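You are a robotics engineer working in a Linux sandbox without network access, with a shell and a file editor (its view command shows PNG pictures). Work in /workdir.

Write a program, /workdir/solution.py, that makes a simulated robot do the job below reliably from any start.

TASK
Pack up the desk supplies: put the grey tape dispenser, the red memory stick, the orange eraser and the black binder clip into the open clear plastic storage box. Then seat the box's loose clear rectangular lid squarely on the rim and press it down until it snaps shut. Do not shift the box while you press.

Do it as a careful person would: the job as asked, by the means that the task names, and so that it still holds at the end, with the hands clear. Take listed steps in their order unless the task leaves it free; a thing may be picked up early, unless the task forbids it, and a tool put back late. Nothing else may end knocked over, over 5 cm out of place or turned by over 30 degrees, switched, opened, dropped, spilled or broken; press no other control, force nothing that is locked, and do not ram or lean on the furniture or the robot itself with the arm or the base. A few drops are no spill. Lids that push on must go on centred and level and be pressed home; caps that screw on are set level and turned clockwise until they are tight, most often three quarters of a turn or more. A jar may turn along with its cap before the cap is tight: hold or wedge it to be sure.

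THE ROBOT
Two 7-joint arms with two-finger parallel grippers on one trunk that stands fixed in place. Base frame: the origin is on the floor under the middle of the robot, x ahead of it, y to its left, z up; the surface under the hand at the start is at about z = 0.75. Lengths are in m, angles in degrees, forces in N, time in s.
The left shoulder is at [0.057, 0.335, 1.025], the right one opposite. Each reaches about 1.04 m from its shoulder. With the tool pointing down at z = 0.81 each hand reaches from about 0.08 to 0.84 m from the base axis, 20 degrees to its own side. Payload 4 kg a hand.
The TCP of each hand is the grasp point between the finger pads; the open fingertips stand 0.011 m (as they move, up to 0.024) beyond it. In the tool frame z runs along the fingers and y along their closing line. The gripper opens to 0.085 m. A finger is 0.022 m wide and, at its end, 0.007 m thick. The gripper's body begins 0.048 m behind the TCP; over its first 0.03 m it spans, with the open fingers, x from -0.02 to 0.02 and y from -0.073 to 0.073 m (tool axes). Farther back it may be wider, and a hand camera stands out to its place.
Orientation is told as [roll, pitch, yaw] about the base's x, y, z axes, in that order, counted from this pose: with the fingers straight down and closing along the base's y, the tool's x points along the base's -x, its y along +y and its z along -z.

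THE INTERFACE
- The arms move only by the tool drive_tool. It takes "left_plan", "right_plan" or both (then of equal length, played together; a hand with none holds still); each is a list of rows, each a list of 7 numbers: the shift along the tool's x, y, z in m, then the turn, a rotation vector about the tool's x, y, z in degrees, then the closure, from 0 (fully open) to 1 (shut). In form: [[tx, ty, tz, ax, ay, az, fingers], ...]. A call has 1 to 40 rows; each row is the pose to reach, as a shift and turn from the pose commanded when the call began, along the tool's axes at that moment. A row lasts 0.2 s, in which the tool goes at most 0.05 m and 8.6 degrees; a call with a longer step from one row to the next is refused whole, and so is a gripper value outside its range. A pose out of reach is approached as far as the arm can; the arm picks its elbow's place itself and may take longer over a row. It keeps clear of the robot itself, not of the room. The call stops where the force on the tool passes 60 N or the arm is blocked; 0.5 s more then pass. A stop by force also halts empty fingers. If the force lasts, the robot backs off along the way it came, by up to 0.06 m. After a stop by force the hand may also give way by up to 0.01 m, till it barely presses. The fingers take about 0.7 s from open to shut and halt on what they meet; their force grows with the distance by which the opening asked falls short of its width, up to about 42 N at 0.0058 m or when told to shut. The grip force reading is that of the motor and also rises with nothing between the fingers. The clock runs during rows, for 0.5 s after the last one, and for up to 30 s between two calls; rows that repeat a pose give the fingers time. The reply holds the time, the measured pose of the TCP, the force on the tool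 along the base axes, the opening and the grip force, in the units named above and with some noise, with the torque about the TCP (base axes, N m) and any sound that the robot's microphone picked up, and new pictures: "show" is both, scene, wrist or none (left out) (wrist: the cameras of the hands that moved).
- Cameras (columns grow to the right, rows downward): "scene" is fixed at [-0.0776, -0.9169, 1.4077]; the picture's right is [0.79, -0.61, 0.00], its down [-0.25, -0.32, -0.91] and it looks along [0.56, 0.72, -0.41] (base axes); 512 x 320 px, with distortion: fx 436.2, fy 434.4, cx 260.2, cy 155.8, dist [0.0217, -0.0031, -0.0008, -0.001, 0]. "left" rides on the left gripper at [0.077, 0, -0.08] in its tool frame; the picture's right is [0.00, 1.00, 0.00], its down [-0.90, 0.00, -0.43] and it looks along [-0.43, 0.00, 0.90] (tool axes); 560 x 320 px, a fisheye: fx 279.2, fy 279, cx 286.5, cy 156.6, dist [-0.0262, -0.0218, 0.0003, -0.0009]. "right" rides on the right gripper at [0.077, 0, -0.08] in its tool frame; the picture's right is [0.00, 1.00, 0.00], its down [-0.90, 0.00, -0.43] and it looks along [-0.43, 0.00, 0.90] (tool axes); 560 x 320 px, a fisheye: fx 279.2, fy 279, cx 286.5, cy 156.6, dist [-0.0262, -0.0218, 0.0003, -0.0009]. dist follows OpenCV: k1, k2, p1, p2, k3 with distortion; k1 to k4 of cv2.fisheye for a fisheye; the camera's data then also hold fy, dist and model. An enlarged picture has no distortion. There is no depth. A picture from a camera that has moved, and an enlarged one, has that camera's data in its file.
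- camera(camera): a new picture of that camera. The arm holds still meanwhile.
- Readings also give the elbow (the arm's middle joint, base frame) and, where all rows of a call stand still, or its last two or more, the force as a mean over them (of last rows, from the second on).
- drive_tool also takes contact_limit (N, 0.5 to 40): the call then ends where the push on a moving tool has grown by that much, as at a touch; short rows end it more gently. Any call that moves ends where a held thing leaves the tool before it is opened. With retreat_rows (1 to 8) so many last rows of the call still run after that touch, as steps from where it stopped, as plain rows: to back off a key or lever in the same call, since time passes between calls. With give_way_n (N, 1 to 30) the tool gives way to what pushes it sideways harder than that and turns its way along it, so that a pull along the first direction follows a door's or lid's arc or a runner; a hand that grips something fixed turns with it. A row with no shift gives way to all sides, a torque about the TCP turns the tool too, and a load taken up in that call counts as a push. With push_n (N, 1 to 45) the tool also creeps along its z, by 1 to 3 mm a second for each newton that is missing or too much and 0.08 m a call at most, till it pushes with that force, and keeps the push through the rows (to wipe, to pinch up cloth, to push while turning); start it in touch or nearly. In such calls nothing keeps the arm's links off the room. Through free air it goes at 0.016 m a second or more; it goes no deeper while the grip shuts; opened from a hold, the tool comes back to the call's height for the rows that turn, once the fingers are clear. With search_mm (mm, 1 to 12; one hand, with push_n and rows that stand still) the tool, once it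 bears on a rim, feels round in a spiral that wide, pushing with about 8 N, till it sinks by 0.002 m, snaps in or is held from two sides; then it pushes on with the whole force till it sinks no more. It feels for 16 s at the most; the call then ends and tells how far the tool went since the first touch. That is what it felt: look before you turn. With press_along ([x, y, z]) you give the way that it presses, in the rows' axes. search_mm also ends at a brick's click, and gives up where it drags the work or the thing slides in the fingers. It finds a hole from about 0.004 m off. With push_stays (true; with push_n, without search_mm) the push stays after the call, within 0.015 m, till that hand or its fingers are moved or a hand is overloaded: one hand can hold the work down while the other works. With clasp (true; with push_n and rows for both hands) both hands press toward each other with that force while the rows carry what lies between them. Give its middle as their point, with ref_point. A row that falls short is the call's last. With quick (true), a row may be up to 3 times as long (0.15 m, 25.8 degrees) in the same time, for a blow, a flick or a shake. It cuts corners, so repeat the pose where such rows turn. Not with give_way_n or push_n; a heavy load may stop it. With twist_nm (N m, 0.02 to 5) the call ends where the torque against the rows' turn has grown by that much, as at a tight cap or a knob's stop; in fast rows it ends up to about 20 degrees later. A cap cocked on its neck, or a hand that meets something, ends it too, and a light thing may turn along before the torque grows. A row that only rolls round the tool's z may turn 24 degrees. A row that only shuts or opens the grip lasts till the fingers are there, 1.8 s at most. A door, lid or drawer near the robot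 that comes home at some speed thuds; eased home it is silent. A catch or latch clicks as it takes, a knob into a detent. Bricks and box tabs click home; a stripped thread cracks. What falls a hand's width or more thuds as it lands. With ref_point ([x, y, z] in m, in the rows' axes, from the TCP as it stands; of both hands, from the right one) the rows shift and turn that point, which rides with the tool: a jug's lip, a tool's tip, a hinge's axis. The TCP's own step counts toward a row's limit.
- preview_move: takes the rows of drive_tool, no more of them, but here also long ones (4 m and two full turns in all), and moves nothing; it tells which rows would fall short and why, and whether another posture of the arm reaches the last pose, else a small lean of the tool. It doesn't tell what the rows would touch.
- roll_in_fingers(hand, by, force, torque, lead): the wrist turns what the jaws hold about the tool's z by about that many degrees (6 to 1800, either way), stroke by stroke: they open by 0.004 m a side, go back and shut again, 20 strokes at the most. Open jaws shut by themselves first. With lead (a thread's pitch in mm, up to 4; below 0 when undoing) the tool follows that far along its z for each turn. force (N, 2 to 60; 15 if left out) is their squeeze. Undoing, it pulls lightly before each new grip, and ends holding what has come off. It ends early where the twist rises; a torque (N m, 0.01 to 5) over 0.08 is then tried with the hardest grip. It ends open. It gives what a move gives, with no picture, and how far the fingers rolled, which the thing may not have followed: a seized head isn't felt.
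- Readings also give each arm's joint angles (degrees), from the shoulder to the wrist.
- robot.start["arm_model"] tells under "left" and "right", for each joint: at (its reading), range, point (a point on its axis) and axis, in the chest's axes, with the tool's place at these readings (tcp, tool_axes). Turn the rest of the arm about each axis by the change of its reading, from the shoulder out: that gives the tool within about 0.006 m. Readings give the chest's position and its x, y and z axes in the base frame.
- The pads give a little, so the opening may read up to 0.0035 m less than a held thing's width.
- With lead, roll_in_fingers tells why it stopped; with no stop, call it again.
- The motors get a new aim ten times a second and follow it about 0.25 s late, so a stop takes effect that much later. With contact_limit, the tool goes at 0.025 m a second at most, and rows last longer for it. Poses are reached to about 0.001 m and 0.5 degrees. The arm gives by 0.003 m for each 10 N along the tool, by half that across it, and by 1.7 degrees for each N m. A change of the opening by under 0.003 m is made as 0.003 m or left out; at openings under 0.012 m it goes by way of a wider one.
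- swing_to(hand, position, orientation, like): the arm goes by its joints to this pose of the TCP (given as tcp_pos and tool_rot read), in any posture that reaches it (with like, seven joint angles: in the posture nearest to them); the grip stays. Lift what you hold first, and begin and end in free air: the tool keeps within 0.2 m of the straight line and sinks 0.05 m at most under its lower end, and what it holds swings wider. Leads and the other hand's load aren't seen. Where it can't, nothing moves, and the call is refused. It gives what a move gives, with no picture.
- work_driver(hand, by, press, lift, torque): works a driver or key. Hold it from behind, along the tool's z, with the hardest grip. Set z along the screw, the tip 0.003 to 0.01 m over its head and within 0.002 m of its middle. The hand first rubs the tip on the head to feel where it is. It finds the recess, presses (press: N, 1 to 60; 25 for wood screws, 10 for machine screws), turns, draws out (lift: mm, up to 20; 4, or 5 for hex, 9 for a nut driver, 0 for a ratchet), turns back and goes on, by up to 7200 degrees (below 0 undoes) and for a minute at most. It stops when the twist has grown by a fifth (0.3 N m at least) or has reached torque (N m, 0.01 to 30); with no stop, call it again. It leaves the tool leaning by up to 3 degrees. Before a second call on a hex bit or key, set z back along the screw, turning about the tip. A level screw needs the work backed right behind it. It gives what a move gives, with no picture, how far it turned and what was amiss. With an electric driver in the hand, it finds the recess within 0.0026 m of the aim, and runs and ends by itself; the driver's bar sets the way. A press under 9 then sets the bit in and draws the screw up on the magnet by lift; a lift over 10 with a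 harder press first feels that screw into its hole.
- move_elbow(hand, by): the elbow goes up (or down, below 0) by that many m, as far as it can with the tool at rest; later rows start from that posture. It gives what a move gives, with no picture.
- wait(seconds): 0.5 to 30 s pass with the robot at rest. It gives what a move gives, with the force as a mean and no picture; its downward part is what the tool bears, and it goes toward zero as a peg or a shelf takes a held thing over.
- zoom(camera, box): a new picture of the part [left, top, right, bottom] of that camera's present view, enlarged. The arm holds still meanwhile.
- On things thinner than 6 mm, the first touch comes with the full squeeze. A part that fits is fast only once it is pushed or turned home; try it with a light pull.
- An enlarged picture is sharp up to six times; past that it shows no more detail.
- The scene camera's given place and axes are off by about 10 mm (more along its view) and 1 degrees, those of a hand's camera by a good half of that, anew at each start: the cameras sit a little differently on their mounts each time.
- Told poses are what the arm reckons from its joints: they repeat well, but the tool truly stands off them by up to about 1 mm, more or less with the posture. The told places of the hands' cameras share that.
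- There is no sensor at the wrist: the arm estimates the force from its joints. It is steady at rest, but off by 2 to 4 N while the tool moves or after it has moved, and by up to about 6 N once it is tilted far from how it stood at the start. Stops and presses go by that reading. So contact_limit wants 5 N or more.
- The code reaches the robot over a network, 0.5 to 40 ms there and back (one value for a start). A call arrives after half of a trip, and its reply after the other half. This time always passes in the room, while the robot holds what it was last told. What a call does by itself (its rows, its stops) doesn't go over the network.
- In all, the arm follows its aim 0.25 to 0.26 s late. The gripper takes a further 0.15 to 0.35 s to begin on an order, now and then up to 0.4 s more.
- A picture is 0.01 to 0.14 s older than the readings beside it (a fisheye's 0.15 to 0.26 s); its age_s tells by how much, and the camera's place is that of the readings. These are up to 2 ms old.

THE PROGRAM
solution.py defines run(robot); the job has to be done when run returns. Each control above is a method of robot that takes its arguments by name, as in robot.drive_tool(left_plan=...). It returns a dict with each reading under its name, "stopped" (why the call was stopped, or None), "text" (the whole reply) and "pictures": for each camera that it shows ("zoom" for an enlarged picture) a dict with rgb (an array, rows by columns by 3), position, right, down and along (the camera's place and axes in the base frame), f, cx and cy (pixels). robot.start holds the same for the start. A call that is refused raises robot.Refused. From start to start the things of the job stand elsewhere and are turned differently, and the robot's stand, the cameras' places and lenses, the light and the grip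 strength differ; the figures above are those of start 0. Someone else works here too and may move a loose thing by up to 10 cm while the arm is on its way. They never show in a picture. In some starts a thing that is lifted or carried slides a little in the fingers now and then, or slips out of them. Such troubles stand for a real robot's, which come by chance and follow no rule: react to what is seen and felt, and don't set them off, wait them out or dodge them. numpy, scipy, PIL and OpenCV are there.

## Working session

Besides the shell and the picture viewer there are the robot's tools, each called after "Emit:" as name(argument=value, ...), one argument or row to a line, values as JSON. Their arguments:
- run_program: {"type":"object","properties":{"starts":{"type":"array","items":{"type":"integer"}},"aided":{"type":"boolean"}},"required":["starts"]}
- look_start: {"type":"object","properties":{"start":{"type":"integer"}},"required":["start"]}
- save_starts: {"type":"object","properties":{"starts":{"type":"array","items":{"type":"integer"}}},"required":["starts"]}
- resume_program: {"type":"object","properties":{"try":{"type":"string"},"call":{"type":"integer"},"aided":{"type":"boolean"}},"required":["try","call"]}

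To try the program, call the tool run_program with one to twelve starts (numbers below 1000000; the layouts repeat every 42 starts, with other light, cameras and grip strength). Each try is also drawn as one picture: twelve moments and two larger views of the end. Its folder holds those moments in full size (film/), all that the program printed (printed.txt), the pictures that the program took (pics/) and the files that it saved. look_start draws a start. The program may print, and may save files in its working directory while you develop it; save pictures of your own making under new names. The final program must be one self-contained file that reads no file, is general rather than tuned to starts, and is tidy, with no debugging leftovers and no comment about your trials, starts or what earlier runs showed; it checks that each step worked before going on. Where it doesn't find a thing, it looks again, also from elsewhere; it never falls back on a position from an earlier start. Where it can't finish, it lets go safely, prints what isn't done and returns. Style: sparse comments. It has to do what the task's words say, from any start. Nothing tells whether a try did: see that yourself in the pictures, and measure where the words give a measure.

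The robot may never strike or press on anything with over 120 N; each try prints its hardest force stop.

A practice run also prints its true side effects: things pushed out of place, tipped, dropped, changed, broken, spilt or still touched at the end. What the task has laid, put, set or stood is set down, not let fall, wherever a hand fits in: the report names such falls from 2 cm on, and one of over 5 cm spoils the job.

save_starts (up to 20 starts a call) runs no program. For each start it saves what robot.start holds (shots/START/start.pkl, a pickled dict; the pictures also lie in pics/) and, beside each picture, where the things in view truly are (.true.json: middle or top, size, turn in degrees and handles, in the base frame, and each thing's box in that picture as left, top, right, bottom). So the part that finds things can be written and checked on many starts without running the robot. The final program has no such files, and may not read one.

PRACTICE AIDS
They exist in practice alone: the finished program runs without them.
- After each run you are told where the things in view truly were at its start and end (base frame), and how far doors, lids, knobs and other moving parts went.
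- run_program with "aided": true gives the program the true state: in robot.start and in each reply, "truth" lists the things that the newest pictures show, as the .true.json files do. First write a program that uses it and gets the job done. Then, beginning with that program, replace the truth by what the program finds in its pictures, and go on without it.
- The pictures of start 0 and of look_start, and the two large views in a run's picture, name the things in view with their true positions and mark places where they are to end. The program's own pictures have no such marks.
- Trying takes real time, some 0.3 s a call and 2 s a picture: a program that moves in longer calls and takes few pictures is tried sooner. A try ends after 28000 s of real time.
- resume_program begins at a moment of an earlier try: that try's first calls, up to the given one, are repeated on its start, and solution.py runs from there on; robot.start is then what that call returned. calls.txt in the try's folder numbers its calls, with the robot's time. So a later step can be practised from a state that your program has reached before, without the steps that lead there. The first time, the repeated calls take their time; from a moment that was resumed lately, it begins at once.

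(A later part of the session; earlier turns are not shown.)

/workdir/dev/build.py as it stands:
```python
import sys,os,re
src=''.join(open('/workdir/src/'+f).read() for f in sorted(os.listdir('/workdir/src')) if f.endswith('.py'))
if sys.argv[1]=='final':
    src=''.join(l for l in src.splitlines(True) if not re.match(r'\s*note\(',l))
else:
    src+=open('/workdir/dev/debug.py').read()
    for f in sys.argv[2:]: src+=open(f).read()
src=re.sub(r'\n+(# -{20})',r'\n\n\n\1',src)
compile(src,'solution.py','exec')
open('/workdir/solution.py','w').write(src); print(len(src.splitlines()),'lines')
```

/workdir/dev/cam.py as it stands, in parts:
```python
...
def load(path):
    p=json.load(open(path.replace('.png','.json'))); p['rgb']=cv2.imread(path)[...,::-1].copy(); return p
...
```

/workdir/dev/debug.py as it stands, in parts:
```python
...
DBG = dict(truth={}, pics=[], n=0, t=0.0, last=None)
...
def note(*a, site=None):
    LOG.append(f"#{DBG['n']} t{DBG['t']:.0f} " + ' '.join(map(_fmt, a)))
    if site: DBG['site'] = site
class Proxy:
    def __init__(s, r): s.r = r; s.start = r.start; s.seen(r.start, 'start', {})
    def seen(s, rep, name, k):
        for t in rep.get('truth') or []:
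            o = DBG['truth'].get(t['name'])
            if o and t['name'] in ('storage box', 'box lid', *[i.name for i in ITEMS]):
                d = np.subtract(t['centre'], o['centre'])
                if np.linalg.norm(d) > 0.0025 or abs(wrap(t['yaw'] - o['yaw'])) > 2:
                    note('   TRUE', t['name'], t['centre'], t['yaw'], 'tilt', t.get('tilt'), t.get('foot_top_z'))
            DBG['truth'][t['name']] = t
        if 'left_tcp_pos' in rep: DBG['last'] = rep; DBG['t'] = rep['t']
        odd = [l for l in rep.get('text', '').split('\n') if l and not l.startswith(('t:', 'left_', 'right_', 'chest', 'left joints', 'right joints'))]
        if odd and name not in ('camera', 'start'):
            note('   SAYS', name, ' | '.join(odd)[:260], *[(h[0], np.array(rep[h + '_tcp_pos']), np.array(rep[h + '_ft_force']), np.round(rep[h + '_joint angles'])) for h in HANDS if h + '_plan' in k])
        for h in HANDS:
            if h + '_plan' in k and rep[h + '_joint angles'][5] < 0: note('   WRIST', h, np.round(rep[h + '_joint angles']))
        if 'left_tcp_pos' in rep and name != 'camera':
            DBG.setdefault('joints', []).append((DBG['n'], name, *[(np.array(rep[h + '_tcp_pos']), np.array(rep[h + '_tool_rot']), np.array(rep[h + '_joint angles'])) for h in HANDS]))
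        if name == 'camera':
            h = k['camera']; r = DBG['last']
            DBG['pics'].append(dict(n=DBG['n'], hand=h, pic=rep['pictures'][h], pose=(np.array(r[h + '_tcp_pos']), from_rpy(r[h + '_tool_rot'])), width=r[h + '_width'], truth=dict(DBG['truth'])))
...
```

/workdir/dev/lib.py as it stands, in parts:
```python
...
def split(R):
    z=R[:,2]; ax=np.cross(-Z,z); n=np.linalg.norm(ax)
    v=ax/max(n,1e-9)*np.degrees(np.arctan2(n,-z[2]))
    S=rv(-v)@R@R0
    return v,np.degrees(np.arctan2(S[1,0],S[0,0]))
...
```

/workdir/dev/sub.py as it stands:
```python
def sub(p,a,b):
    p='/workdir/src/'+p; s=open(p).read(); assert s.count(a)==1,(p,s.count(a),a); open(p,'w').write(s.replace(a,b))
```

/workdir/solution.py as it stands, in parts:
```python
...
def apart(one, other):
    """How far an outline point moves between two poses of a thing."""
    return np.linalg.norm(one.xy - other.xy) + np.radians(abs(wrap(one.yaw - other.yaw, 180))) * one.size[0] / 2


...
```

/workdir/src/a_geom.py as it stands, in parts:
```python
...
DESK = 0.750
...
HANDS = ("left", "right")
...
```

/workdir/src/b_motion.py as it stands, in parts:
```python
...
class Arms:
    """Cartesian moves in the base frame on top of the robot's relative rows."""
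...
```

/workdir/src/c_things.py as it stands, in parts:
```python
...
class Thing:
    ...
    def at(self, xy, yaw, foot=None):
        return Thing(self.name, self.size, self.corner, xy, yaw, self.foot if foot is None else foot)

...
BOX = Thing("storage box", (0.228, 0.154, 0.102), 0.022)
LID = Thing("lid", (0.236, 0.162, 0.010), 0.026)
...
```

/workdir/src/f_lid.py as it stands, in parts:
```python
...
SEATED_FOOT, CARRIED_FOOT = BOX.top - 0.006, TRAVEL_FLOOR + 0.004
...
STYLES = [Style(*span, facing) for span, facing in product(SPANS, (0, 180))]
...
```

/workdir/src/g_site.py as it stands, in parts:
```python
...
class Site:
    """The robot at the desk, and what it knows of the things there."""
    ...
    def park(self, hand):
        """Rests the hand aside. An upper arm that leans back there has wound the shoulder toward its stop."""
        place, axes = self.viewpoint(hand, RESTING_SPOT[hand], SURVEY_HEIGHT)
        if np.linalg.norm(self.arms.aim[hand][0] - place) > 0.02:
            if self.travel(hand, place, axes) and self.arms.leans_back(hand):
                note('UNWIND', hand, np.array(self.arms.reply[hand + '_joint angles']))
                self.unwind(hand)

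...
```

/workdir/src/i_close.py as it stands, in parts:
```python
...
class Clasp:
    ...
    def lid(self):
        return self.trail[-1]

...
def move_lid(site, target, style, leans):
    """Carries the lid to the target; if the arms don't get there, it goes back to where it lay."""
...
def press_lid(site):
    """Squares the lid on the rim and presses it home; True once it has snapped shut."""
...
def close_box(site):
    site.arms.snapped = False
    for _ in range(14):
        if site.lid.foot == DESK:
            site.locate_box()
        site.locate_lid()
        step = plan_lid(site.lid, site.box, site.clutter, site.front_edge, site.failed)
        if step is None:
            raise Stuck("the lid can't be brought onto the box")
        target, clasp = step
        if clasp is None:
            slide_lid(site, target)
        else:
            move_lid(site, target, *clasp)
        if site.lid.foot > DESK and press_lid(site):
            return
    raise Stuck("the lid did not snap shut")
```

```bash
cd /workdir; python - <<'E'
s=open('dev/debug.py').read()
s=s.replace("""    def seen(s, rep, name, k):
""","""    def seen(s, rep, name, k):
        if name == 'preview_move': return note('   PREVIEW', rep['text'][:300])
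""")
open('dev/debug.py','w').write(s)
E
sed -i "/note('preview'/d" src/i_close.py
cat > dev/jstat.py <<'E'
import pickle,sys,glob,numpy as np
for d in sorted(glob.glob(f'runs/{sys.argv[1]}_*')):
    J=pickle.load(open(d+'/joints.pkl','rb'))[3:]
    out=[]
    for h in (0,1):
        q=np.array([j[2+h][2] for j in J]).round().astype(int)
        out.append(f'j1 {q[:,0].min()}..{q[:,0].max()} j2min {q[:,1].min()} j3 {q[:,2].min()}..{q[:,2].max()} j6min {q[:,5].min()} j7 {q[:,6].min()}..{q[:,6].max()}')
    L=open(d+'/log.txt').read()
    print(d[5:],' | '.join(out),'UNWIND',L.count('UNWIND'),'SAYS',L.count('SAYS'),'prev',L.count('every row'),L.count('fall short'))
E
python dev/jstat.py 062; python dev/jstat.py 060; grep -h SAYS runs/062*/log.txt | sed -E 's/^#[0-9]+ t[0-9]+ +//' | cut -c1-110 | sed -E 's/[0-9.-]+/N/g' | sort | uniq -c | sort -rn | head; python dev/build.py dev
```

```text
062_start209 j1 -28..49 j2min 5 j3 -36..48 j6min -10 j7 -77..71 | j1 -57..47 j2min 4 j3 -58..10 j6min 24 j7 -102..68 UNWIND 0 SAYS 2 prev 0 1
062_start214 j1 -31..24 j2min 5 j3 -34..14 j6min 20 j7 -76..70 | j1 -34..38 j2min 4 j3 -40..9 j6min 21 j7 -78..67 UNWIND 0 SAYS 4 prev 0 1
062_start215 j1 -27..37 j2min 4 j3 -35..33 j6min 15 j7 -84..88 | j1 -45..40 j2min 5 j3 -47..6 j6min 20 j7 -74..112 UNWIND 0 SAYS 3 prev 0 1
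062_start218 j1 -28..35 j2min 5 j3 -35..18 j6min 18 j7 -74..68 | j1 -24..79 j2min 4 j3 -38..43 j6min -4 j7 -124..68 UNWIND 0 SAYS 1 prev 0 1
062_start226 j1 -26..30 j2min 4 j3 -35..22 j6min 24 j7 -74..68 | j1 -48..35 j2min 5 j3 -58..18 j6min 16 j7 -105..105 UNWIND 0 SAYS 2 prev 0 1
062_start230 j1 -47..44 j2min 5 j3 -59..17 j6min 19 j7 -123..106 | j1 -37..41 j2min 4 j3 -43..17 j6min 19 j7 -83..71 UNWIND 0 SAYS 1 prev 0 1
062_start231 j1 -27..51 j2min 4 j3 -36..35 j6min 20 j7 -109..68 | j1 -49..44 j2min 4 j3 -51..15 j6min 16 j7 -121..70 UNWIND 0 SAYS 1 prev 0 1
062_start237 j1 -32..22 j2min 4 j3 -51..17 j6min 17 j7 -74..120 | j1 -37..38 j2min 4 j3 -41..15 j6min 20 j7 -131..104 UNWIND 0 SAYS 2 prev 0 1
062_start240 j1 -26..40 j2min 4 j3 -35..17 j6min 19 j7 -130..78 | j1 -43..34 j2min 4 j3 -52..12 j6min 19 j7 -134..96 UNWIND 0 SAYS 1 prev 0 1
062_start242 j1 -31..40 j2min 4 j3 -34..18 j6min 17 j7 -93..70 | j1 -27..47 j2min 5 j3 -39..26 j6min 18 j7 -131..62 UNWIND 0 SAYS 2 prev 0 1
062_start271 j1 -28..26 j2min 5 j3 -49..16 j6min 17 j7 -82..121 | j1 -40..34 j2min 5 j3 -55..7 j6min 17 j7 -76..79 UNWIND 0 SAYS 2 prev 0 1
062_start798291 j1 -27..34 j2min 4 j3 -35..31 j6min 20 j7 -132..68 | j1 -38..37 j2min 5 j3 -49..10 j6min 21 j7 -90..91 UNWIND 0 SAYS 1 prev 0 1
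060_start365168 j1 -69..38 j2min -5 j3 -44..9 j6min 19 j7 -126..68 | j1 -66..58 j2min -5 j3 -52..11 j6min 21 j7 -88..69 UNWIND 0 SAYS 0 prev 0 0
060_start798291 j1 -26..30 j2min -6 j3 -42..27 j6min 21 j7 -131..81 | j1 -60..35 j2min -5 j3 -59..1 j6min 24 j7 -82..79 UNWIND 0 SAYS 3 prev 0 0
     12     note('   SAYS', name, ' | 'Njoin(odd)[:N], *[(h[N], npNarray(rep[h + '_tcp_pos']), npNarray(rep[h + '_ft
      8 SAYS drive_tool stopped in row N (left hand): the force on the tool changed by as much as was asked; the comma
      1 SAYS drive_tool stopped in row N (right hand): the force on the tool changed by as much as was asked; the comm
      1 SAYS drive_tool stopped in row N (right hand): the force on the tool changed by as much as was asked; the com
1750 lines
```

Emit:
run_program(
  starts=[209,230],
  aided=true,
)

```text
start 209: the program ran to its end; ended at 493 s after 223 calls; force stops 0; side effects: none; picture: runs/063_start209/film.png
truly, at the start (base frame, m): tape dispenser middle [0.664, -0.358, 0.786], turned 172.0 degrees; storage box middle [0.84, -0.111, 0.801], turned -138.0 degrees; memory stick middle [0.677, 0.106, 0.755], turned 163.0 degrees; eraser middle [0.614, -0.102, 0.756], turned 112.0 degrees; binder clip middle [0.718, 0.213, 0.758], turned 105.0 degrees
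truly, at the end (base frame, m): tape dispenser middle [0.799, -0.099, 0.79], turned -138.0 degrees; storage box middle [0.841, -0.11, 0.801], turned -138.0 degrees; memory stick middle [0.86, -0.133, 0.759], turned 163.0 degrees; eraser middle [0.919, -0.08, 0.76], turned 129.0 degrees; binder clip middle [0.902, -0.085, 0.771], turned 76.0 degrees; clear report folder cover flap middle [0.693, -0.726, 0.754], turned to -0.0 degrees (shut 0.0, open 180.0); report folder middle [0.693, -0.727, 0.753], turned 90.0 degrees; display headset middle [0.845, 0.534, 0.792], turned -60.0 degrees
truly, parts that move: clear report folder cover flap turns from 0 (shut) to 180 (open) degrees: -0 at the start, -0 to -0 on the way, -0 at the end; stapler arm turns from -22 (shut) to 0 (open) degrees: -22 at the start, -22 to -22 on the way, -22 at the end; clip box lid turns from 0 (shut) to 150 (open) degrees: -0 at the start, -0 to -0 on the way, -0 at the end
The box is packed and shut.
calls 223 pics 52 cpu 32

start 230: the program ran to its end; ended at 528 s after 224 calls; force stops 0; side effects: none; picture: runs/063_start230/film.png
truly, at the start (base frame, m): tape dispenser middle [0.557, -0.336, 0.786], turned -30.0 degrees; storage box middle [0.752, 0.008, 0.801], turned 2.0 degrees; memory stick middle [0.517, 0.24, 0.755], turned -85.0 degrees; eraser middle [0.564, -0.133, 0.756], turned -128.0 degrees; binder clip middle [0.575, 0.313, 0.758], turned -72.0 degrees
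truly, at the end (base frame, m): tape dispenser middle [0.741, -0.032, 0.79], turned -1.0 degrees; storage box middle [0.757, 0.006, 0.801], turned 1.0 degrees; memory stick middle [0.83, 0.036, 0.759], turned 69.0 degrees; eraser middle [0.764, 0.034, 0.76], turned 90.0 degrees; binder clip middle [0.727, 0.034, 0.762], turned -3.0 degrees; clear report folder cover flap middle [0.643, -0.676, 0.754], turned to -0.0 degrees (shut 0.0, open 180.0); report folder middle [0.643, -0.677, 0.753], turned 90.0 degrees; display headset middle [0.795, 0.584, 0.792], turned -60.0 degrees; display book cover flap middle [0.666, -0.813, 0.768], turned to -0.0 degrees (shut 0.0, open 180.0); display book middle [0.668, -0.812, 0.764], turned -162.0 degrees
truly, parts that move: clear report folder cover flap turns from 0 (shut) to 180 (open) degrees: -0 at the start, -0 to -0 on the way, -0 at the end; display book cover flap turns from 0 (shut) to 180 (open) degrees: -0 at the start, -0 to -0 on the way, -0 at the end; stapler arm turns from -22 (shut) to 0 (open) degrees: -22 at the start, -22 to -22 on the way, -22 at the end; clip box lid turns from 0 (shut) to 150 (open) degrees: -0 at the start, -0 to -0 on the way, -0 at the end; left cable flap turns from 0 (shut) to 100 (open) degrees: -0 at the start, -0 to -0 on the way, -0 at the end
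The box is packed and shut.
calls 224 pics 54 cpu 29
```

```bash
cd /workdir; python dev/jstat.py 063; python - <<'E'
import pickle,numpy as np
for d,h in (('062_start209',0),('062_start218',1)):
    J=pickle.load(open(f'runs/{d}/joints.pkl','rb'))
    idx=[i for i,j in enumerate(J) if j[2+h][2][5]<10 or j[2+h][2][0]>70]
    print(d)
    for i in sorted(set(k for i in idx for k in (i-1,i,i+1))):
        n,name,*hs=J[i]; p,r,q=hs[h]; print(n,p.round(2),r.round().astype(int),q.round().astype(int))
E
grep -h -B2 -A1 "WRIST" runs/062_start209/log.txt | cut -c1-200 | head -12;  grep -c WRIST runs/0[45]*/log.txt | grep -v ":0"
```

```text
063_start209 j1 -27..49 j2min 4 j3 -37..48 j6min -11 j7 -77..71 | j1 -40..43 j2min 4 j3 -38..10 j6min 24 j7 -117..68 UNWIND 0 SAYS 13 prev 1 0
063_start230 j1 -36..36 j2min 5 j3 -42..17 j6min 16 j7 -115..78 | j1 -44..59 j2min 4 j3 -42..15 j6min 19 j7 -125..70 UNWIND 0 SAYS 12 prev 2 0
062_start209
146 [0.55 0.33 0.91] [-33   0 124] [ 29  23  17 119  48  24  -1]
148 [0.55 0.32 0.78] [-33   0 124] [ 49  51  48 124  58 -10 -25]
149 [0.55 0.32 0.77] [-33   0 125] [ 48  50  44 122  59  -6 -26]
#144 t312 lid plan -0.0018 ([0.835 -0.111] 40.11 0.8460 ((34.7 0.2720 0.0220 180) {'left': np.float64(33.0), 'right': np.float64(24.0)}))
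#147 t321 moved? <lid 0.643,0.197,90 err -0.8,-4.2,-0.1> 0.3364 0.3545 0.0030
#148 t327    WRIST left [49 51 48 124 58 -10 -25]
#149 t329    WRIST left [48 50 44 122 59 -6 -26]
#149 t329 clasp 0.0106 [-1.6 3 0.4] [4.5 -4.4 2.7] <lid 0.643,0.200,90 err -1.6,0.6,-0.2>
runs/043_start41/log.txt:2
runs/046_start125/log.txt:2
runs/046_start134/log.txt:3
runs/053_start167/log.txt:2Traceback (most recent call last):
  File "<stdin>", line 7, in <module>
IndexError: list index out of range
```

```bash
cd /workdir; python - <<'E'
import pickle,numpy as np
for d,h in (('062_start218',1),):
    J=pickle.load(open(f'runs/{d}/joints.pkl','rb'))
    idx=[i for i,j in enumerate(J) if j[2+h][2][5]<10 or j[2+h][2][0]>70]
    print(d)
    for i in sorted(set(k for i in idx for k in (i-1,i,i+1) if k<len(J))):
        n,name,*hs=J[i]; p,r,q=hs[h]; print(n,p.round(2),r.round().astype(int),q.round().astype(int))
E
grep -h "lid plan\|clasp\|PREVIEW" runs/062_start218/log.txt runs/063_start209/log.txt | cut -c1-200
```

```text
062_start218
60 [ 0.51 -0.07  0.91] [   0   26 -150] [ 22  24 -10 112  12  19 -10]
62 [ 0.5  -0.05  0.91] [   4   37 -178] [ 79  32  43 116  26  15 -69]
64 [ 0.5  -0.05  0.91] [   4   37 -178] [ 79  32  43 116  26  15 -69]
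65 [ 0.53 -0.06  0.78] [   4   37 -178] [ 73  52  42 116  21  -4 -72]
66 [ 0.53 -0.06  0.78] [   4   37 -178] [ 73  52  42 116  21  -4 -72]
68 [ 0.53 -0.06  0.78] [   4   37 -178] [ 73  52  42 116  21  -4 -72]
69 [ 0.5  -0.06  0.91] [   4   37 -178] [ 79  32  43 116  26  15 -68]
70 [ 0.8  -0.03  0.92] [-20  14 178] [ 15  66 -12  25  -3  71 -17]
#117 t260 lid plan -0.0216 ([0.745 0.175] 90.01 0.7500 None)
#130 t289 lid plan -0.0176 ([0.835 -0.0847] 87.56 0.8460 ((-34.7 0.2720 0.0220 0) {'left': np.float64(42.0), 'right': np.float64(24.0)}))
#135 t307 clasp 0.0109 [1.2 5.5 1.6] [-5.1 -5.4 1.9] <lid 0.746,0.175,90 err -2.4,-1.3,-0.1>
    move_lid(site, target, *clasp)
    if not clasp.bring(target) and np.linalg.norm(clasp.lid.centre - target.centre) > 0.015:
#146 t305 lid plan -0.0091 ([0.643 0.2] 90 0.7500 None)
#159 t336 lid plan -0.0079 ([0.643 0.2] 89.86 0.7500 None)
#172 t364 lid plan -0.0018 ([0.839 -0.112] 42.62 0.8460 ((34.7 0.2720 0.0220 180) {'left': np.float64(33.0), 'right': np.float64(24.0)}))
#177 t382 clasp 0.0108 [-3.6 4.4 0.2] [5.9 -5 2.6] <lid 0.644,0.200,90 err -0.9,0.2,-0.0>
#178 t382    PREVIEW every row is in reach
#179 t384 clasp 0.0103 [-2.9 3 -2.3] [4.3 -5.2 1.3] <lid 0.644,0.200,90 err -0.9,0.2,-0.0>
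#180 t391 clasp 0.0109 [0.9 5 0.6] [0.1 -5.5 3.3] <lid 0.839,-0.112,43 err -1.8,0.0,-0.4>
#181 t392 clasp 0.0109 [1.4 3.8 0.1] [1.4 -5.1 3.3] <lid 0.839,-0.112,43 err -1.8,0.0,-0.4>
#182 t394 clasp 0.0107 [1.7 4 1.7] [-0.2 -6.2 5.5] <lid 0.839,-0.112,43 err -1.8,0.0,-0.4>
```

Emit:
run_program(
  starts=[218,231,237,271,240,242],
  aided=true,
)

```text
start 218: the program ran to its end; ended at 419 s after 183 calls; force stops 0; side effects: none; picture: runs/064_start218/film.png
truly, at the start (base frame, m): tape dispenser middle [0.542, -0.356, 0.786], turned -161.0 degrees; storage box middle [0.833, -0.086, 0.801], turned 86.0 degrees; memory stick middle [0.539, 0.275, 0.755], turned -128.0 degrees; eraser middle [0.651, -0.04, 0.756], turned -168.0 degrees; binder clip middle [0.558, 0.179, 0.758], turned -3.0 degrees
truly, at the end (base frame, m): tape dispenser middle [0.853, -0.106, 0.79], turned 86.0 degrees; storage box middle [0.831, -0.086, 0.801], turned 86.0 degrees; memory stick middle [0.811, -0.003, 0.759], turned 154.0 degrees; eraser middle [0.802, -0.099, 0.76], turned -93.0 degrees; binder clip middle [0.795, -0.003, 0.771], turned 73.0 degrees; clear report folder cover flap middle [0.643, -0.676, 0.754], turned to -0.0 degrees (shut 0.0, open 180.0); report folder middle [0.643, -0.677, 0.753], turned 90.0 degrees; display headset middle [0.795, 0.584, 0.792], turned -60.0 degrees; display book cover flap middle [0.666, -0.813, 0.768], turned to -0.0 degrees (shut 0.0, open 180.0); display book middle [0.668, -0.812, 0.764], turned -162.0 degrees
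truly, parts that move: clear report folder cover flap turns from 0 (shut) to 180 (open) degrees: -0 at the start, -0 to -0 on the way, -0 at the end; display book cover flap turns from 0 (shut) to 180 (open) degrees: -0 at the start, -0 to -0 on the way, -0 at the end; stapler arm turns from -22 (shut) to 0 (open) degrees: -22 at the start, -22 to -22 on the way, -22 at the end; clip box lid turns from 0 (shut) to 150 (open) degrees: -0 at the start, -0 to -0 on the way, -0 at the end; left cable flap turns from 0 (shut) to 100 (open) degrees: -0 at the start, -0 to -0 on the way, -0 at the end
The box is packed and shut.
calls 183 pics 42 cpu 24

start 231: the program ran to its end; ended at 427 s after 192 calls; force stops 0; side effects: none; picture: runs/064_start231/film.png
truly, at the start (base frame, m): tape dispenser middle [0.633, -0.425, 0.786], turned -9.0 degrees; storage box middle [0.588, -0.091, 0.801], turned -3.0 degrees; memory stick middle [0.603, 0.085, 0.755], turned -19.0 degrees; eraser middle [0.558, -0.221, 0.756], turned -102.0 degrees; binder clip middle [0.522, 0.379, 0.758], turned -127.0 degrees
truly, at the end (base frame, m): tape dispenser middle [0.563, -0.126, 0.79], turned -4.0 degrees; storage box middle [0.588, -0.091, 0.801], turned -3.0 degrees; memory stick middle [0.667, -0.069, 0.759], turned 82.0 degrees; eraser middle [0.617, -0.063, 0.76], turned 87.0 degrees; binder clip middle [0.558, -0.06, 0.762], turned -2.0 degrees; clear report folder cover flap middle [0.643, -0.726, 0.754], turned to -0.0 degrees (shut 0.0, open 180.0); display headset middle [0.795, 0.534, 0.792], turned -60.0 degrees; report folder middle [0.643, -0.727, 0.753], turned 90.0 degrees
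truly, parts that move: clear report folder cover flap turns from 0 (shut) to 180 (open) degrees: -0 at the start, -0 to -0 on the way, -0 at the end; stapler arm turns from -22 (shut) to 0 (open) degrees: -22 at the start, -22 to -22 on the way, -22 at the end; clip box lid turns from 0 (shut) to 150 (open) degrees: -0 at the start, -0 to -0 on the way, -0 at the end; display book cover flap turns from 0 (shut) to 180 (open) degrees: -0 at the start, -0 to -0 on the way, -0 at the end; left cable flap turns from 0 (shut) to 100 (open) degrees: -0 at the start, -0 to -0 on the way, -0 at the end
The box is packed and shut.
calls 192 pics 56 cpu 27

start 237: the program ran to its end; ended at 389 s after 166 calls; force stops 0; side effects: none; picture: runs/064_start237/film.png
truly, at the start (base frame, m): tape dispenser middle [0.692, -0.273, 0.786], turned 124.0 degrees; storage box middle [0.807, -0.024, 0.801], turned 102.0 degrees; memory stick middle [0.511, 0.202, 0.755], turned 144.0 degrees; eraser middle [0.525, -0.245, 0.756], turned 88.0 degrees; binder clip middle [0.57, 0.407, 0.758], turned -78.0 degrees
truly, at the end (base frame, m): tape dispenser middle [0.84, -0.046, 0.79], turned -81.0 degrees; storage box middle [0.806, -0.024, 0.801], turned 101.0 degrees; memory stick middle [0.767, 0.047, 0.759], turned 171.0 degrees; eraser middle [0.771, 0.006, 0.76], turned -176.0 degrees; binder clip middle [0.778, -0.041, 0.762], turned 109.0 degrees; clear report folder cover flap middle [0.643, -0.626, 0.754], turned to -0.0 degrees (shut 0.0, open 180.0); report folder middle [0.643, -0.627, 0.753], turned 90.0 degrees; display headset middle [0.795, 0.634, 0.792], turned -60.0 degrees; display book cover flap middle [0.667, -0.763, 0.768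], turned to -0.0 degrees (shut 0.0, open 180.0); display book middle [0.668, -0.762, 0.764], turned -162.0 degrees
truly, parts that move: clear report folder cover flap turns from 0 (shut) to 180 (open) degrees: -0 at the start, -0 to -0 on the way, -0 at the end; display book cover flap turns from 0 (shut) to 180 (open) degrees: -0 at the start, -0 to -0 on the way, -0 at the end; stapler arm turns from -22 (shut) to 0 (open) degrees: -22 at the start, -22 to -22 on the way, -22 at the end; clip box lid turns from 0 (shut) to 150 (open) degrees: -0 at the start, -0 to -0 on the way, -0 at the end; left cable flap turns from 0 (shut) to 100 (open) degrees: -0 at the start, -0 to -0 on the way, -0 at the end
The box is packed and shut.
calls 166 pics 41 cpu 20

start 271: the program ran to its end; ended at 403 s after 171 calls; force stops 0; side effects: none; picture: runs/064_start271/film.png
truly, at the start (base frame, m): tape dispenser middle [0.701, -0.395, 0.786], turned 19.0 degrees; storage box middle [0.801, -0.068, 0.801], turned 130.0 degrees; memory stick middle [0.559, 0.313, 0.755], turned -133.0 degrees; eraser middle [0.505, -0.062, 0.756], turned 41.0 degrees; binder clip middle [0.559, 0.436, 0.758], turned -44.0 degrees
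truly, at the end (base frame, m): tape dispenser middle [0.757, -0.074, 0.79], turned -51.0 degrees; storage box middle [0.797, -0.069, 0.801], turned 129.0 degrees; memory stick middle [0.869, -0.12, 0.759], turned -133.0 degrees; eraser middle [0.822, -0.026, 0.76], turned 131.0 degrees; binder clip middle [0.859, -0.095, 0.768], turned -67.0 degrees; clear report folder cover flap middle [0.643, -0.676, 0.754], turned to -0.0 degrees (shut 0.0, open 180.0); report folder middle [0.643, -0.677, 0.753], turned 90.0 degrees; display headset middle [0.795, 0.584, 0.792], turned -60.0 degrees; display book cover flap middle [0.667, -0.813, 0.768], turned to -0.0 degrees (shut 0.0, open 180.0); display book middle [0.668, -0.812, 0.764], turned -162.0 degrees
truly, parts that move: clear report folder cover flap turns from 0 (shut) to 180 (open) degrees: -0 at the start, -0 to -0 on the way, -0 at the end; display book cover flap turns from 0 (shut) to 180 (open) degrees: -0 at the start, -0 to -0 on the way, -0 at the end; stapler arm turns from -22 (shut) to 0 (open) degrees: -22 at the start, -22 to -22 on the way, -22 at the end; clip box lid turns from 0 (shut) to 150 (open) degrees: -0 at the start, -0 to -0 on the way, -0 at the end
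The box is packed and shut.
calls 171 pics 43 cpu 25

start 240: the program ran to its end; ended at 359 s after 158 calls; force stops 0; side effects: none; picture: runs/064_start240/film.png
truly, at the start (base frame, m): tape dispenser middle [0.676, -0.45, 0.786], turned 118.0 degrees; storage box middle [0.669, -0.179, 0.801], turned 5.0 degrees; memory stick middle [0.615, 0.058, 0.755], turned -177.0 degrees; eraser middle [0.512, -0.415, 0.756], turned 114.0 degrees; binder clip middle [0.594, 0.227, 0.758], turned -99.0 degrees
truly, at the end (base frame, m): tape dispenser middle [0.649, -0.22, 0.79], turned -174.0 degrees; storage box middle [0.67, -0.181, 0.801], turned 6.0 degrees; memory stick middle [0.746, -0.144, 0.759], turned 94.0 degrees; eraser middle [0.676, -0.148, 0.76], turned -84.0 degrees; binder clip middle [0.639, -0.159, 0.762], turned 8.0 degrees; display headset middle [0.795, 0.534, 0.792], turned -60.0 degrees; clear report folder cover flap middle [0.643, -0.726, 0.754], turned to -0.0 degrees (shut 0.0, open 180.0); report folder middle [0.643, -0.727, 0.753], turned 90.0 degrees
truly, parts that move: clear report folder cover flap turns from 0 (shut) to 180 (open) degrees: -0 at the start, -0 to -0 on the way, -0 at the end; stapler arm turns from -22 (shut) to 0 (open) degrees: -22 at the start, -22 to -22 on the way, -22 at the end; clip box lid turns from 0 (shut) to 150 (open) degrees: -0 at the start, -0 to -0 on the way, -0 at the end; display book cover flap turns from 0 (shut) to 180 (open) degrees: -0 at the start, -0 to -0 on the way, -0 at the end; left cable flap turns from 0 (shut) to 100 (open) degrees: -0 at the start, -0 to -0 on the way, -0 at the end
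The box is packed and shut.
calls 158 pics 41 cpu 26

start 242: the program ran to its end; ended at 435 s after 197 calls; force stops 0; side effects: none; picture: runs/064_start242/film.png
truly, at the start (base frame, m): tape dispenser middle [0.729, -0.435, 0.786], turned 35.0 degrees; storage box middle [0.676, -0.025, 0.801], turned 81.0 degrees; memory stick middle [0.579, 0.19, 0.755], turned -171.0 degrees; eraser middle [0.591, -0.219, 0.756], turned -27.0 degrees; binder clip middle [0.584, 0.27, 0.758], turned 114.0 degrees
truly, at the end (base frame, m): tape dispenser middle [0.636, -0.044, 0.79], turned -99.0 degrees; storage box middle [0.676, -0.025, 0.801], turned 81.0 degrees; memory stick middle [0.71, 0.04, 0.759], turned 153.0 degrees; eraser middle [0.711, -0.044, 0.76], turned 83.0 degrees; binder clip middle [0.721, -0.021, 0.774], turned 82.0 degrees; clear report folder cover flap middle [0.693, -0.676, 0.754], turned to -0.0 degrees (shut 0.0, open 180.0); report folder middle [0.693, -0.677, 0.753], turned 90.0 degrees; display headset middle [0.845, 0.584, 0.792], turned -60.0 degrees
truly, parts that move: clear report folder cover flap turns from 0 (shut) to 180 (open) degrees: -0 at the start, -0 to -0 on the way, -0 at the end; stapler arm turns from -22 (shut) to 0 (open) degrees: -22 at the start, -22 to -22 on the way, -22 at the end; clip box lid turns from 0 (shut) to 150 (open) degrees: -0 at the start, -0 to -0 on the way, -0 at the end; display book cover flap turns from 0 (shut) to 180 (open) degrees: -0 at the start, -0 to -0 on the way, -0 at the end
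The box is packed and shut.
calls 197 pics 56 cpu 28
```

```bash
cd /workdir; python dev/jstat.py 064; python - <<'E'
import pickle
a=pickle.load(open('runs/058_start798291/pics.pkl','rb')); b=pickle.load(open('runs/060_start798291/pics.pkl','rb'))
print(a['mounts'],b['mounts'],a['front_edge'])
open('dev/x_wound.py','w').write(f'''
def _run(robot):
    site=Site(robot); DBG['site']=site
    site.mounts={{h:np.array(v) for h,v in {({h:v.tolist() for h,v in a['mounts'].items()})}.items()}}
    site.front_edge={float(a['front_edge'])}
    site.box=BOX.at((0.753,-0.051),113); site.lid=LID.at((0.696,0.274),90)
    for h in HANDS: site.arms.closure[h]=1.0
    if FORCE: 
        real=Arms.would_reach; Arms.would_reach=lambda s,p: True
    move_lid(site, LID.at(site.box.xy,113,SEATED_FOOT), STYLES[0], dict(left=3.0,right=27.0))
    note('after', site.lid, site.lid.foot, len(site.failed))
    if FORCE: Arms.would_reach=real
    if not (site.lid.foot > DESK and press_lid(site)): close_box(site)
    for h in HANDS: site.park(h)
    print('shut')
''')
E
echo "FORCE=False" > dev/x_f0.py; echo "FORCE=True" > dev/x_f1.py; python dev/build.py dev dev/x_wound.py dev/x_f0.py
```

```text
064_start218 j1 -28..34 j2min 5 j3 -35..18 j6min 17 j7 -74..68 | j1 -26..48 j2min 5 j3 -38..15 j6min 19 j7 -130..68 UNWIND 0 SAYS 13 prev 1 0
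064_start231 j1 -27..56 j2min 4 j3 -35..54 j6min 21 j7 -123..68 | j1 -28..56 j2min 4 j3 -34..24 j6min 16 j7 -106..70 UNWIND 0 SAYS 3 prev 2 0
064_start237 j1 -28..33 j2min 4 j3 -38..29 j6min 17 j7 -116..135 | j1 -28..40 j2min 4 j3 -41..9 j6min 20 j7 -83..76 UNWIND 0 SAYS 7 prev 1 0
064_start240 j1 -27..47 j2min 4 j3 -35..36 j6min 19 j7 -132..79 | j1 -60..42 j2min 4 j3 -62..13 j6min 20 j7 -139..66 UNWIND 0 SAYS 3 prev 2 0
064_start242 j1 -32..37 j2min 5 j3 -34..16 j6min 18 j7 -96..70 | j1 -36..46 j2min 5 j3 -40..26 j6min 18 j7 -130..62 UNWIND 0 SAYS 3 prev 1 0
064_start271 j1 -36..30 j2min 5 j3 -34..38 j6min 11 j7 -116..67 | j1 -39..45 j2min 4 j3 -39..8 j6min 17 j7 -79..81 UNWIND 0 SAYS 4 prev 2 0
{'left': array([-0.00466334,  0.00155679,  0.00128822, -0.69704244, -0.12365396,
        0.16465633]), 'right': array([ 3.96596074e-03,  1.23622070e-04, -1.33021040e-02, -7.09121856e-01,
       -9.38223557e-02,  2.27641557e-01])} {'left': array([-0.00404551,  0.00112458,  0.0008134 , -0.78484763, -0.21629503,
        0.19986962]), 'right': array([ 3.13356539e-03, -6.17364250e-04, -1.27321530e-02, -8.37723829e-01,
        2.32175436e-02,  2.74488468e-01])} 0.48
1766 lines
```

Emit:
resume_program(
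  try="057_start798291",
  call=152,
  aided=true,
)

```text
start 798291: the program ran to its end; ended at 537 s after 82 calls; force stops 0; side effects: none; picture: runs/065_start798291/film.png
truly, at the start (base frame, m): tape dispenser middle [0.556, -0.242, 0.786], turned 118.0 degrees; storage box middle [0.758, -0.05, 0.801], turned 113.0 degrees; memory stick middle [0.694, 0.293, 0.755], turned 83.0 degrees; eraser middle [0.501, -0.092, 0.756], turned 48.0 degrees; binder clip middle [0.526, 0.261, 0.758], turned 82.0 degrees
truly, at the end (base frame, m): tape dispenser middle [0.713, -0.05, 0.79], turned -68.0 degrees; storage box middle [0.754, -0.05, 0.801], turned 113.0 degrees; memory stick middle [0.784, -0.037, 0.759], turned 24.0 degrees; eraser middle [0.763, 0.007, 0.76], turned 22.0 degrees; binder clip middle [0.809, -0.088, 0.762], turned 121.0 degrees; clear report folder cover flap middle [0.643, -0.676, 0.754], turned to -0.0 degrees (shut 0.0, open 180.0); report folder middle [0.643, -0.677, 0.753], turned 90.0 degrees; display headset middle [0.795, 0.584, 0.792], turned -60.0 degrees; display book cover flap middle [0.666, -0.813, 0.768], turned to -0.0 degrees (shut 0.0, open 180.0); display book middle [0.668, -0.812, 0.764], turned -162.0 degrees
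truly, parts that move: stapler arm turns from -22 (shut) to 0 (open) degrees: -22 at the start, -22 to -22 on the way, -22 at the end; clear report folder cover flap turns from 0 (shut) to 180 (open) degrees: -0 at the start, -0 to -0 on the way, -0 at the end; display book cover flap turns from 0 (shut) to 180 (open) degrees: -0 at the start, -0 to -0 on the way, -0 at the end; clip box lid turns from 0 (shut) to 150 (open) degrees: -0 at the start, -0 to -0 on the way, -0 at the end
shut
calls 82 pics 7 cpu 4
```

```bash
cd /workdir; grep -v "pressed\|SAYS" runs/065_start798291/log.txt | cut -c1-210 | head -40;  python dev/build.py dev dev/x_wound.py dev/x_f1.py
```

```text
#4 t356 moved? <lid 0.696,0.273,90 err -0.0,-1.5,0.1> 0.4636 0.4727 0.0017
#6 t364 clasp 0.0072 [-0.4 8.1 1.2] [0.6 -6.4 1.9] <lid 0.696,0.274,90 err -1.0,-1.0,0.0>
#7 t364    PREVIEW left hand would fall short: row 7, 8, 9, 10, 11 (row 7: joint 1 at its end (1 is at the shoulder); short by 0.03 m and 2.0 degrees; another posture of the arm reaches the last pose)
#8 t365 clasp 0.0072 [-0.5 8.1 1.3] [0.6 -6.5 1.9] <lid 0.696,0.274,90 err -1.0,-1.0,0.0>
#9 t365 clasp 0.0071 [-0.5 8.3 1.2] [0.5 -6.3 2] <lid 0.696,0.274,90 err -1.0,-1.0,0.0>
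#11 t369 after <lid 0.696,0.274,90 err 0.0,0.0,0.0> 0.7500 2
#12 t372 UNWIND left [103 -21.6 111 88.7 29.8 59.7 -22.2]
#15 t381 outline right <storag 0.754,-0.051,113 err 1.0,-0.0,0.1> 0.8019
#18 t387 outline left <lid 0.696,0.273,90 err -0.2,-0.6,-0.0> 0.8545
#18 t387 lid plan 0.0124 ([0.62 0.225] 89.99 0.7500 None)
#18 t387 slide left 0.0296 [0 12 174]
#20 t391 moved? <lid 0.696,0.273,90 err 0.4,-0.9,-0.1> 0.8000 0.8091 0.0009
#22 t398 touch [-0.000111 0.000484 -0.000616] [0.5 0.9 1.9]
#24 t399    TRUE box lid [0.623, 0.226, 0.755] -90 tilt 0 [0.75, 0.76]
#28 t408 outline right <storag 0.754,-0.052,113 err 1.3,-0.7,-0.0> 0.8208
#31 t414 outline left <lid 0.622,0.225,90 err -0.9,-1.0,-0.1> 0.8636
#31 t414 lid plan 0.0183 ([0.754 -0.0517] 113 0.8460 ((0 0.2360 0.0000 180) {'left': np.float64(12.0), 'right': np.float64(15.0)}))
#34 t423 moved? <lid 0.622,0.224,90 err -0.8,-2.1,-0.1> 0.4000 0.4091 0.0011
#36 t431 clasp 0.0080 [0.5 6.1 0.9] [0.7 -4.6 -0.1] <lid 0.622,0.225,90 err -0.9,-0.0,-0.1>
#37 t431    PREVIEW every row is in reach
#38 t431    TRUE box lid [0.624, 0.225, 0.886] -90 tilt 0 [0.88, 0.892]
#38 t434 clasp 0.0077 [1 7.3 -0.1] [-0.2 -3.2 -2.2] <lid 0.622,0.225,90 err -1.9,-0.0,-0.1>
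#39 t434    TRUE box lid [0.756, -0.052, 0.886] -68 tilt 2 [0.877, 0.895]
#39 t439 clasp 0.0079 [-1.6 5.6 1.6] [2.4 -3 -1.8] <lid 0.754,-0.052,113 err -1.7,0.3,1.0>
#40 t439    TRUE box lid [0.756, -0.052, 0.863] -67 tilt 2 [0.855, 0.872]
#40 t441 clasp 0.0080 [-1.7 6 1.1] [2.2 -1.1 0.1] <lid 0.754,-0.052,113 err -1.7,0.3,-0.0>
#41 t441    TRUE box lid [0.756, -0.052, 0.857] -67 tilt 1 [0.85, 0.864]
#41 t443 clasp 0.0082 [-1.5 7.2 3.8] [1.5 -3.2 0.3] <lid 0.754,-0.052,113 err -1.7,0.3,-0.0>
#60 t486 square up [6.06 5.76 3.06 3.16] [-1.31 0.53 0]
#64 t491    TRUE box lid [0.754, -0.049, 0.854] -67 tilt 2 [0.846, 0.862]
#64 t493 slid [-0.0041 0.0028 -0.0014] [2.9 -1.9 6.5]
#65 t493    TRUE box lid [0.753, -0.05, 0.851] -67 tilt 0 [0.846, 0.856]
#77 t525 square up [-0.0402 0.16 0.0598 -0.0402] [0 0 0]
#999 t0 FINAL box lid [0.753, -0.05, 0.851] -67.0 0 [0.846, 0.856]
#999 t0 FINAL storage box [0.754, -0.05, 0.801] 113.0 0 [0.75, 0.852]
1766 lines
```

Emit:
resume_program(
  try="057_start798291",
  call=152,
  aided=true,
)

```text
start 798291: the program ran to its end; ended at 533 s after 108 calls; force stops 0; side effects: none; picture: runs/066_start798291/film.png
truly, at the start (base frame, m): tape dispenser middle [0.556, -0.242, 0.786], turned 118.0 degrees; storage box middle [0.758, -0.05, 0.801], turned 113.0 degrees; memory stick middle [0.694, 0.293, 0.755], turned 83.0 degrees; eraser middle [0.501, -0.092, 0.756], turned 48.0 degrees; binder clip middle [0.526, 0.261, 0.758], turned 82.0 degrees
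truly, at the end (base frame, m): tape dispenser middle [0.713, -0.05, 0.79], turned -68.0 degrees; storage box middle [0.754, -0.05, 0.801], turned 113.0 degrees; memory stick middle [0.784, -0.037, 0.759], turned 24.0 degrees; eraser middle [0.764, 0.008, 0.76], turned 22.0 degrees; binder clip middle [0.809, -0.088, 0.762], turned 121.0 degrees; clear report folder cover flap middle [0.643, -0.676, 0.754], turned to -0.0 degrees (shut 0.0, open 180.0); report folder middle [0.643, -0.677, 0.753], turned 90.0 degrees; display headset middle [0.795, 0.584, 0.792], turned -60.0 degrees; display book cover flap middle [0.666, -0.813, 0.768], turned to -0.0 degrees (shut 0.0, open 180.0); display book middle [0.668, -0.812, 0.764], turned -162.0 degrees
truly, parts that move: stapler arm turns from -22 (shut) to 0 (open) degrees: -22 at the start, -22 to -22 on the way, -22 at the end; clip box lid turns from 0 (shut) to 150 (open) degrees: -0 at the start, -0 to -0 on the way, -0 at the end; clear report folder cover flap turns from 0 (shut) to 180 (open) degrees: -0 at the start, -0 to -0 on the way, -0 at the end; display book cover flap turns from 0 (shut) to 180 (open) degrees: -0 at the start, -0 to -0 on the way, -0 at the end
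shut
calls 108 pics 34 cpu 5
```

```bash
cd /workdir; grep -v "SAYS.*force on the tool changed" runs/066_start798291/log.txt | cut -c1-190 | head -50
```

```text
#4 t356 moved? <lid 0.696,0.273,90 err -0.0,-1.5,0.1> 0.4636 0.4727 0.0017
#6 t364 clasp 0.0072 [-0.4 8.1 1.2] [0.6 -6.4 1.9] <lid 0.696,0.274,90 err -1.0,-1.0,0.0>
#7 t364    TRUE box lid [0.697, 0.274, 0.885] -90 tilt 0 [0.88, 0.891]
#7 t366 clasp 0.0070 [-0.2 8 -1.7] [1 -5.4 -2.5] <lid 0.696,0.274,90 err -1.0,0.0,0.0>
#8 t366    TRUE box lid [0.741, 0.028, 0.853] -73 tilt 3 [0.843, 0.863]
#8 t371    SAYS drive_tool left hand out of reach, approached as far as the arm can: row 18 (row 18: joint 1 at its end (1 is at the shoulder); short by 0.014 m and 1.0 degrees) (l [0.706 0.
#8 t371 clasp 0.0133 [-0.1 2.2 0.9] [-0.3 0.6 -0.5] <lid 0.738,0.036,107 err -3.3,8.0,-0.2>
#9 t372 clasp -0.0001 [-0.1 0.9 -0.1] [1.1 0.3 -0.8] <lid 0.738,0.036,107 err -3.3,8.0,-0.2>
#11 t374 after <lid 0.738,0.036,107 err -3.3,8.0,-0.2> 0.8460 2
#12 t378 UNWIND left [110 -60.6 59.7 88.3 80.1 102 -52]
#16 t389    TRUE box lid [0.74, 0.027, 0.865] -71 tilt 18 [0.817, 0.914]
#16 t392 pressed 5 [0.000223 -0.000103 -0.00714] [0.9 0.6 1.7] False
#17 t392    TRUE box lid [0.741, 0.028, 0.853] -73 tilt 3 [0.843, 0.863]
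#20 t395 outline right <storag 0.754,-0.051,113 err 0.9,0.2,0.1> 0.6415
#25 t405 outline left <lid 0.708,-0.063,113 err -33.0,-90.6,5.7> 0.0000
#29 t410 outline left <lid 0.714,0.088,16 err -27.5,59.9,89.0> 0.3909
#33 t416 outline left <lid 0.747,0.008,17 err 6.5,-20.1,-89.9> 0.2909
#37 t420 outline left <lid 0.567,0.239,90 err -173.7,211.5,-17.1> 0.2818
#41 t426 outline left <lid 0.748,0.019,23 err 6.8,-9.3,-84.3> 0.2545
#45 t431 outline left <lid 0.345,0.115,-180 err -396.3,86.9,73.1> 0.4364
#49 t436 outline left <lid 0.706,0.356,56 err -34.8,328.3,-50.8> 0.0000
#53 t442 outline left <lid 1.028,0.103,27 err 286.7,75.4,-79.5> 0.0000
#57 t447 outline left <lid 0.702,0.027,17 err -39.4,-0.6,-89.6> 0.0000
#62 t455 outline right <lid 0.711,-0.443,98 err -30.2,-470.8,-8.8> 0.1091
#66 t461 outline right <lid 0.773,-0.029,113 err 32.3,-57.3,6.3> 0.2364
#70 t468 outline right <lid 0.809,-0.053,23 err 68.1,-80.8,-83.6> 0.0000
#74 t471 outline right <lid 0.773,-0.093,18 err 32.1,-120.8,-89.2> 0.1182
#78 t477 outline right <lid 0.970,-0.149,161 err 229.0,-177.3,53.5> 0.1364
#82 t482 outline right <lid 0.800,-0.076,23 err 59.4,-103.9,-83.9> 0.0000
#86 t486 outline right <lid 0.741,0.028,107 err 0.3,0.3,0.3> 0.6000
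#91 t501 clasp 0.0081 [-2.7 7.5 3.4] [1.7 -4.5 0.8] <lid 0.741,0.028,107 err -0.7,0.3,0.3>
#92 t501    PREVIEW every row is in reach
#93 t501    TRUE box lid [0.742, 0.028, 0.887] -73 tilt 3 [0.876, 0.897]
#93 t502 clasp 0.0079 [-2.1 6.5 -1.3] [1.8 -4.8 -2.8] <lid 0.741,0.028,107 err -0.7,0.3,0.3>
#94 t502    TRUE box lid [0.754, -0.052, 0.887] -67 tilt 3 [0.876, 0.897]
#94 t504 clasp 0.0077 [-1.7 9.5 1.9] [2.2 -3.4 -0.7] <lid 0.754,-0.051,113 err -0.1,1.2,0.1>
#95 t504    TRUE box lid [0.754, -0.052, 0.864] -68 tilt 3 [0.854, 0.875]
#95 t506 clasp 0.0083 [-1 8.5 1.5] [4.1 -4.9 -0.9] <lid 0.754,-0.051,113 err -0.1,1.2,1.1>
#96 t506    TRUE box lid [0.754, -0.052, 0.855] -68 tilt 1 [0.847, 0.864]
#96 t508 clasp 0.0083 [-0.5 8.2 5.7] [2.7 -4.3 2.3] <lid 0.754,-0.051,113 err -0.1,1.2,1.1>
#97 t508    TRUE box lid [0.753, -0.051, 0.851] -67 tilt 0 [0.846, 0.856]
#102 t522 pressed 5 [0.00064 -8.76e-05 5.98e-05] [0 0.1 0.5] False
#103 t523    SAYS drive_tool heard: snap (r [0.756 -0.0503 0.899] [0.6 -0.2 -2.1] [10 57 -32 52 33 57 -16])
#105 t527 pressed 20 [0.00024 0.000212 5.98e-05] [-1.7 -0.3 0.9] True
#999 t0 FINAL box lid [0.754, -0.05, 0.851] -67.0 0 [0.846, 0.856]
#999 t0 FINAL storage box [0.754, -0.05, 0.801] 113.0 0 [0.75, 0.852]
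```

```bash
cd /workdir; PYTHONPATH=dev python - <<'E'
from sub import sub
sub('i_close.py','''        if site.lid.foot > DESK and press_lid(site):''','''        if site.lid.foot > DESK and apart(site.lid, site.box) < 0.03 and press_lid(site):''')
E
python dev/build.py final; cp solution.py final_v4.py; cp -r src src_bak066; awk 'length>124' solution.py | wc -l; grep -nE "note\(|truth|open\(|pickle|debug|go_back" solution.py; python - <<'E'
import ast,re,random
s=open('solution.py').read()
t=ast.parse(s)
names={n.name for n in ast.walk(t) if isinstance(n,(ast.FunctionDef,ast.ClassDef))}
for n in t.body:
    if isinstance(n,ast.Assign):
        names|={k.id for k in ast.walk(n.targets[0]) if isinstance(k,ast.Name)}
print([n for n in names if len(re.findall(r'\b'+n+r'\b',s))<2])
import os
used={int(d.split('start')[1]) for d in os.listdir('runs') if 'start' in d}
random.seed(77); L=list(range(42)); random.shuffle(L)
out=[l+42*random.randrange(100,23000) for l in L]
assert not used&set(out); print(out)
E
diff final_v3.py final_v4.py | grep -c "^[<>]"
```

```text
1660 lines
0
[]
[456811, 124967, 134852, 798154, 638970, 113379, 744580, 150774, 378443, 616288, 867185, 763939, 171373, 487844, 733229, 81808, 560309, 805856, 837651, 734956, 345250, 305827, 792367, 654191, 558312, 194591, 533139, 21824, 52531, 76070, 686559, 874608, 58473, 496982, 599874, 166464, 356545, 697869, 778779, 951438, 677018, 81202]
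67
```

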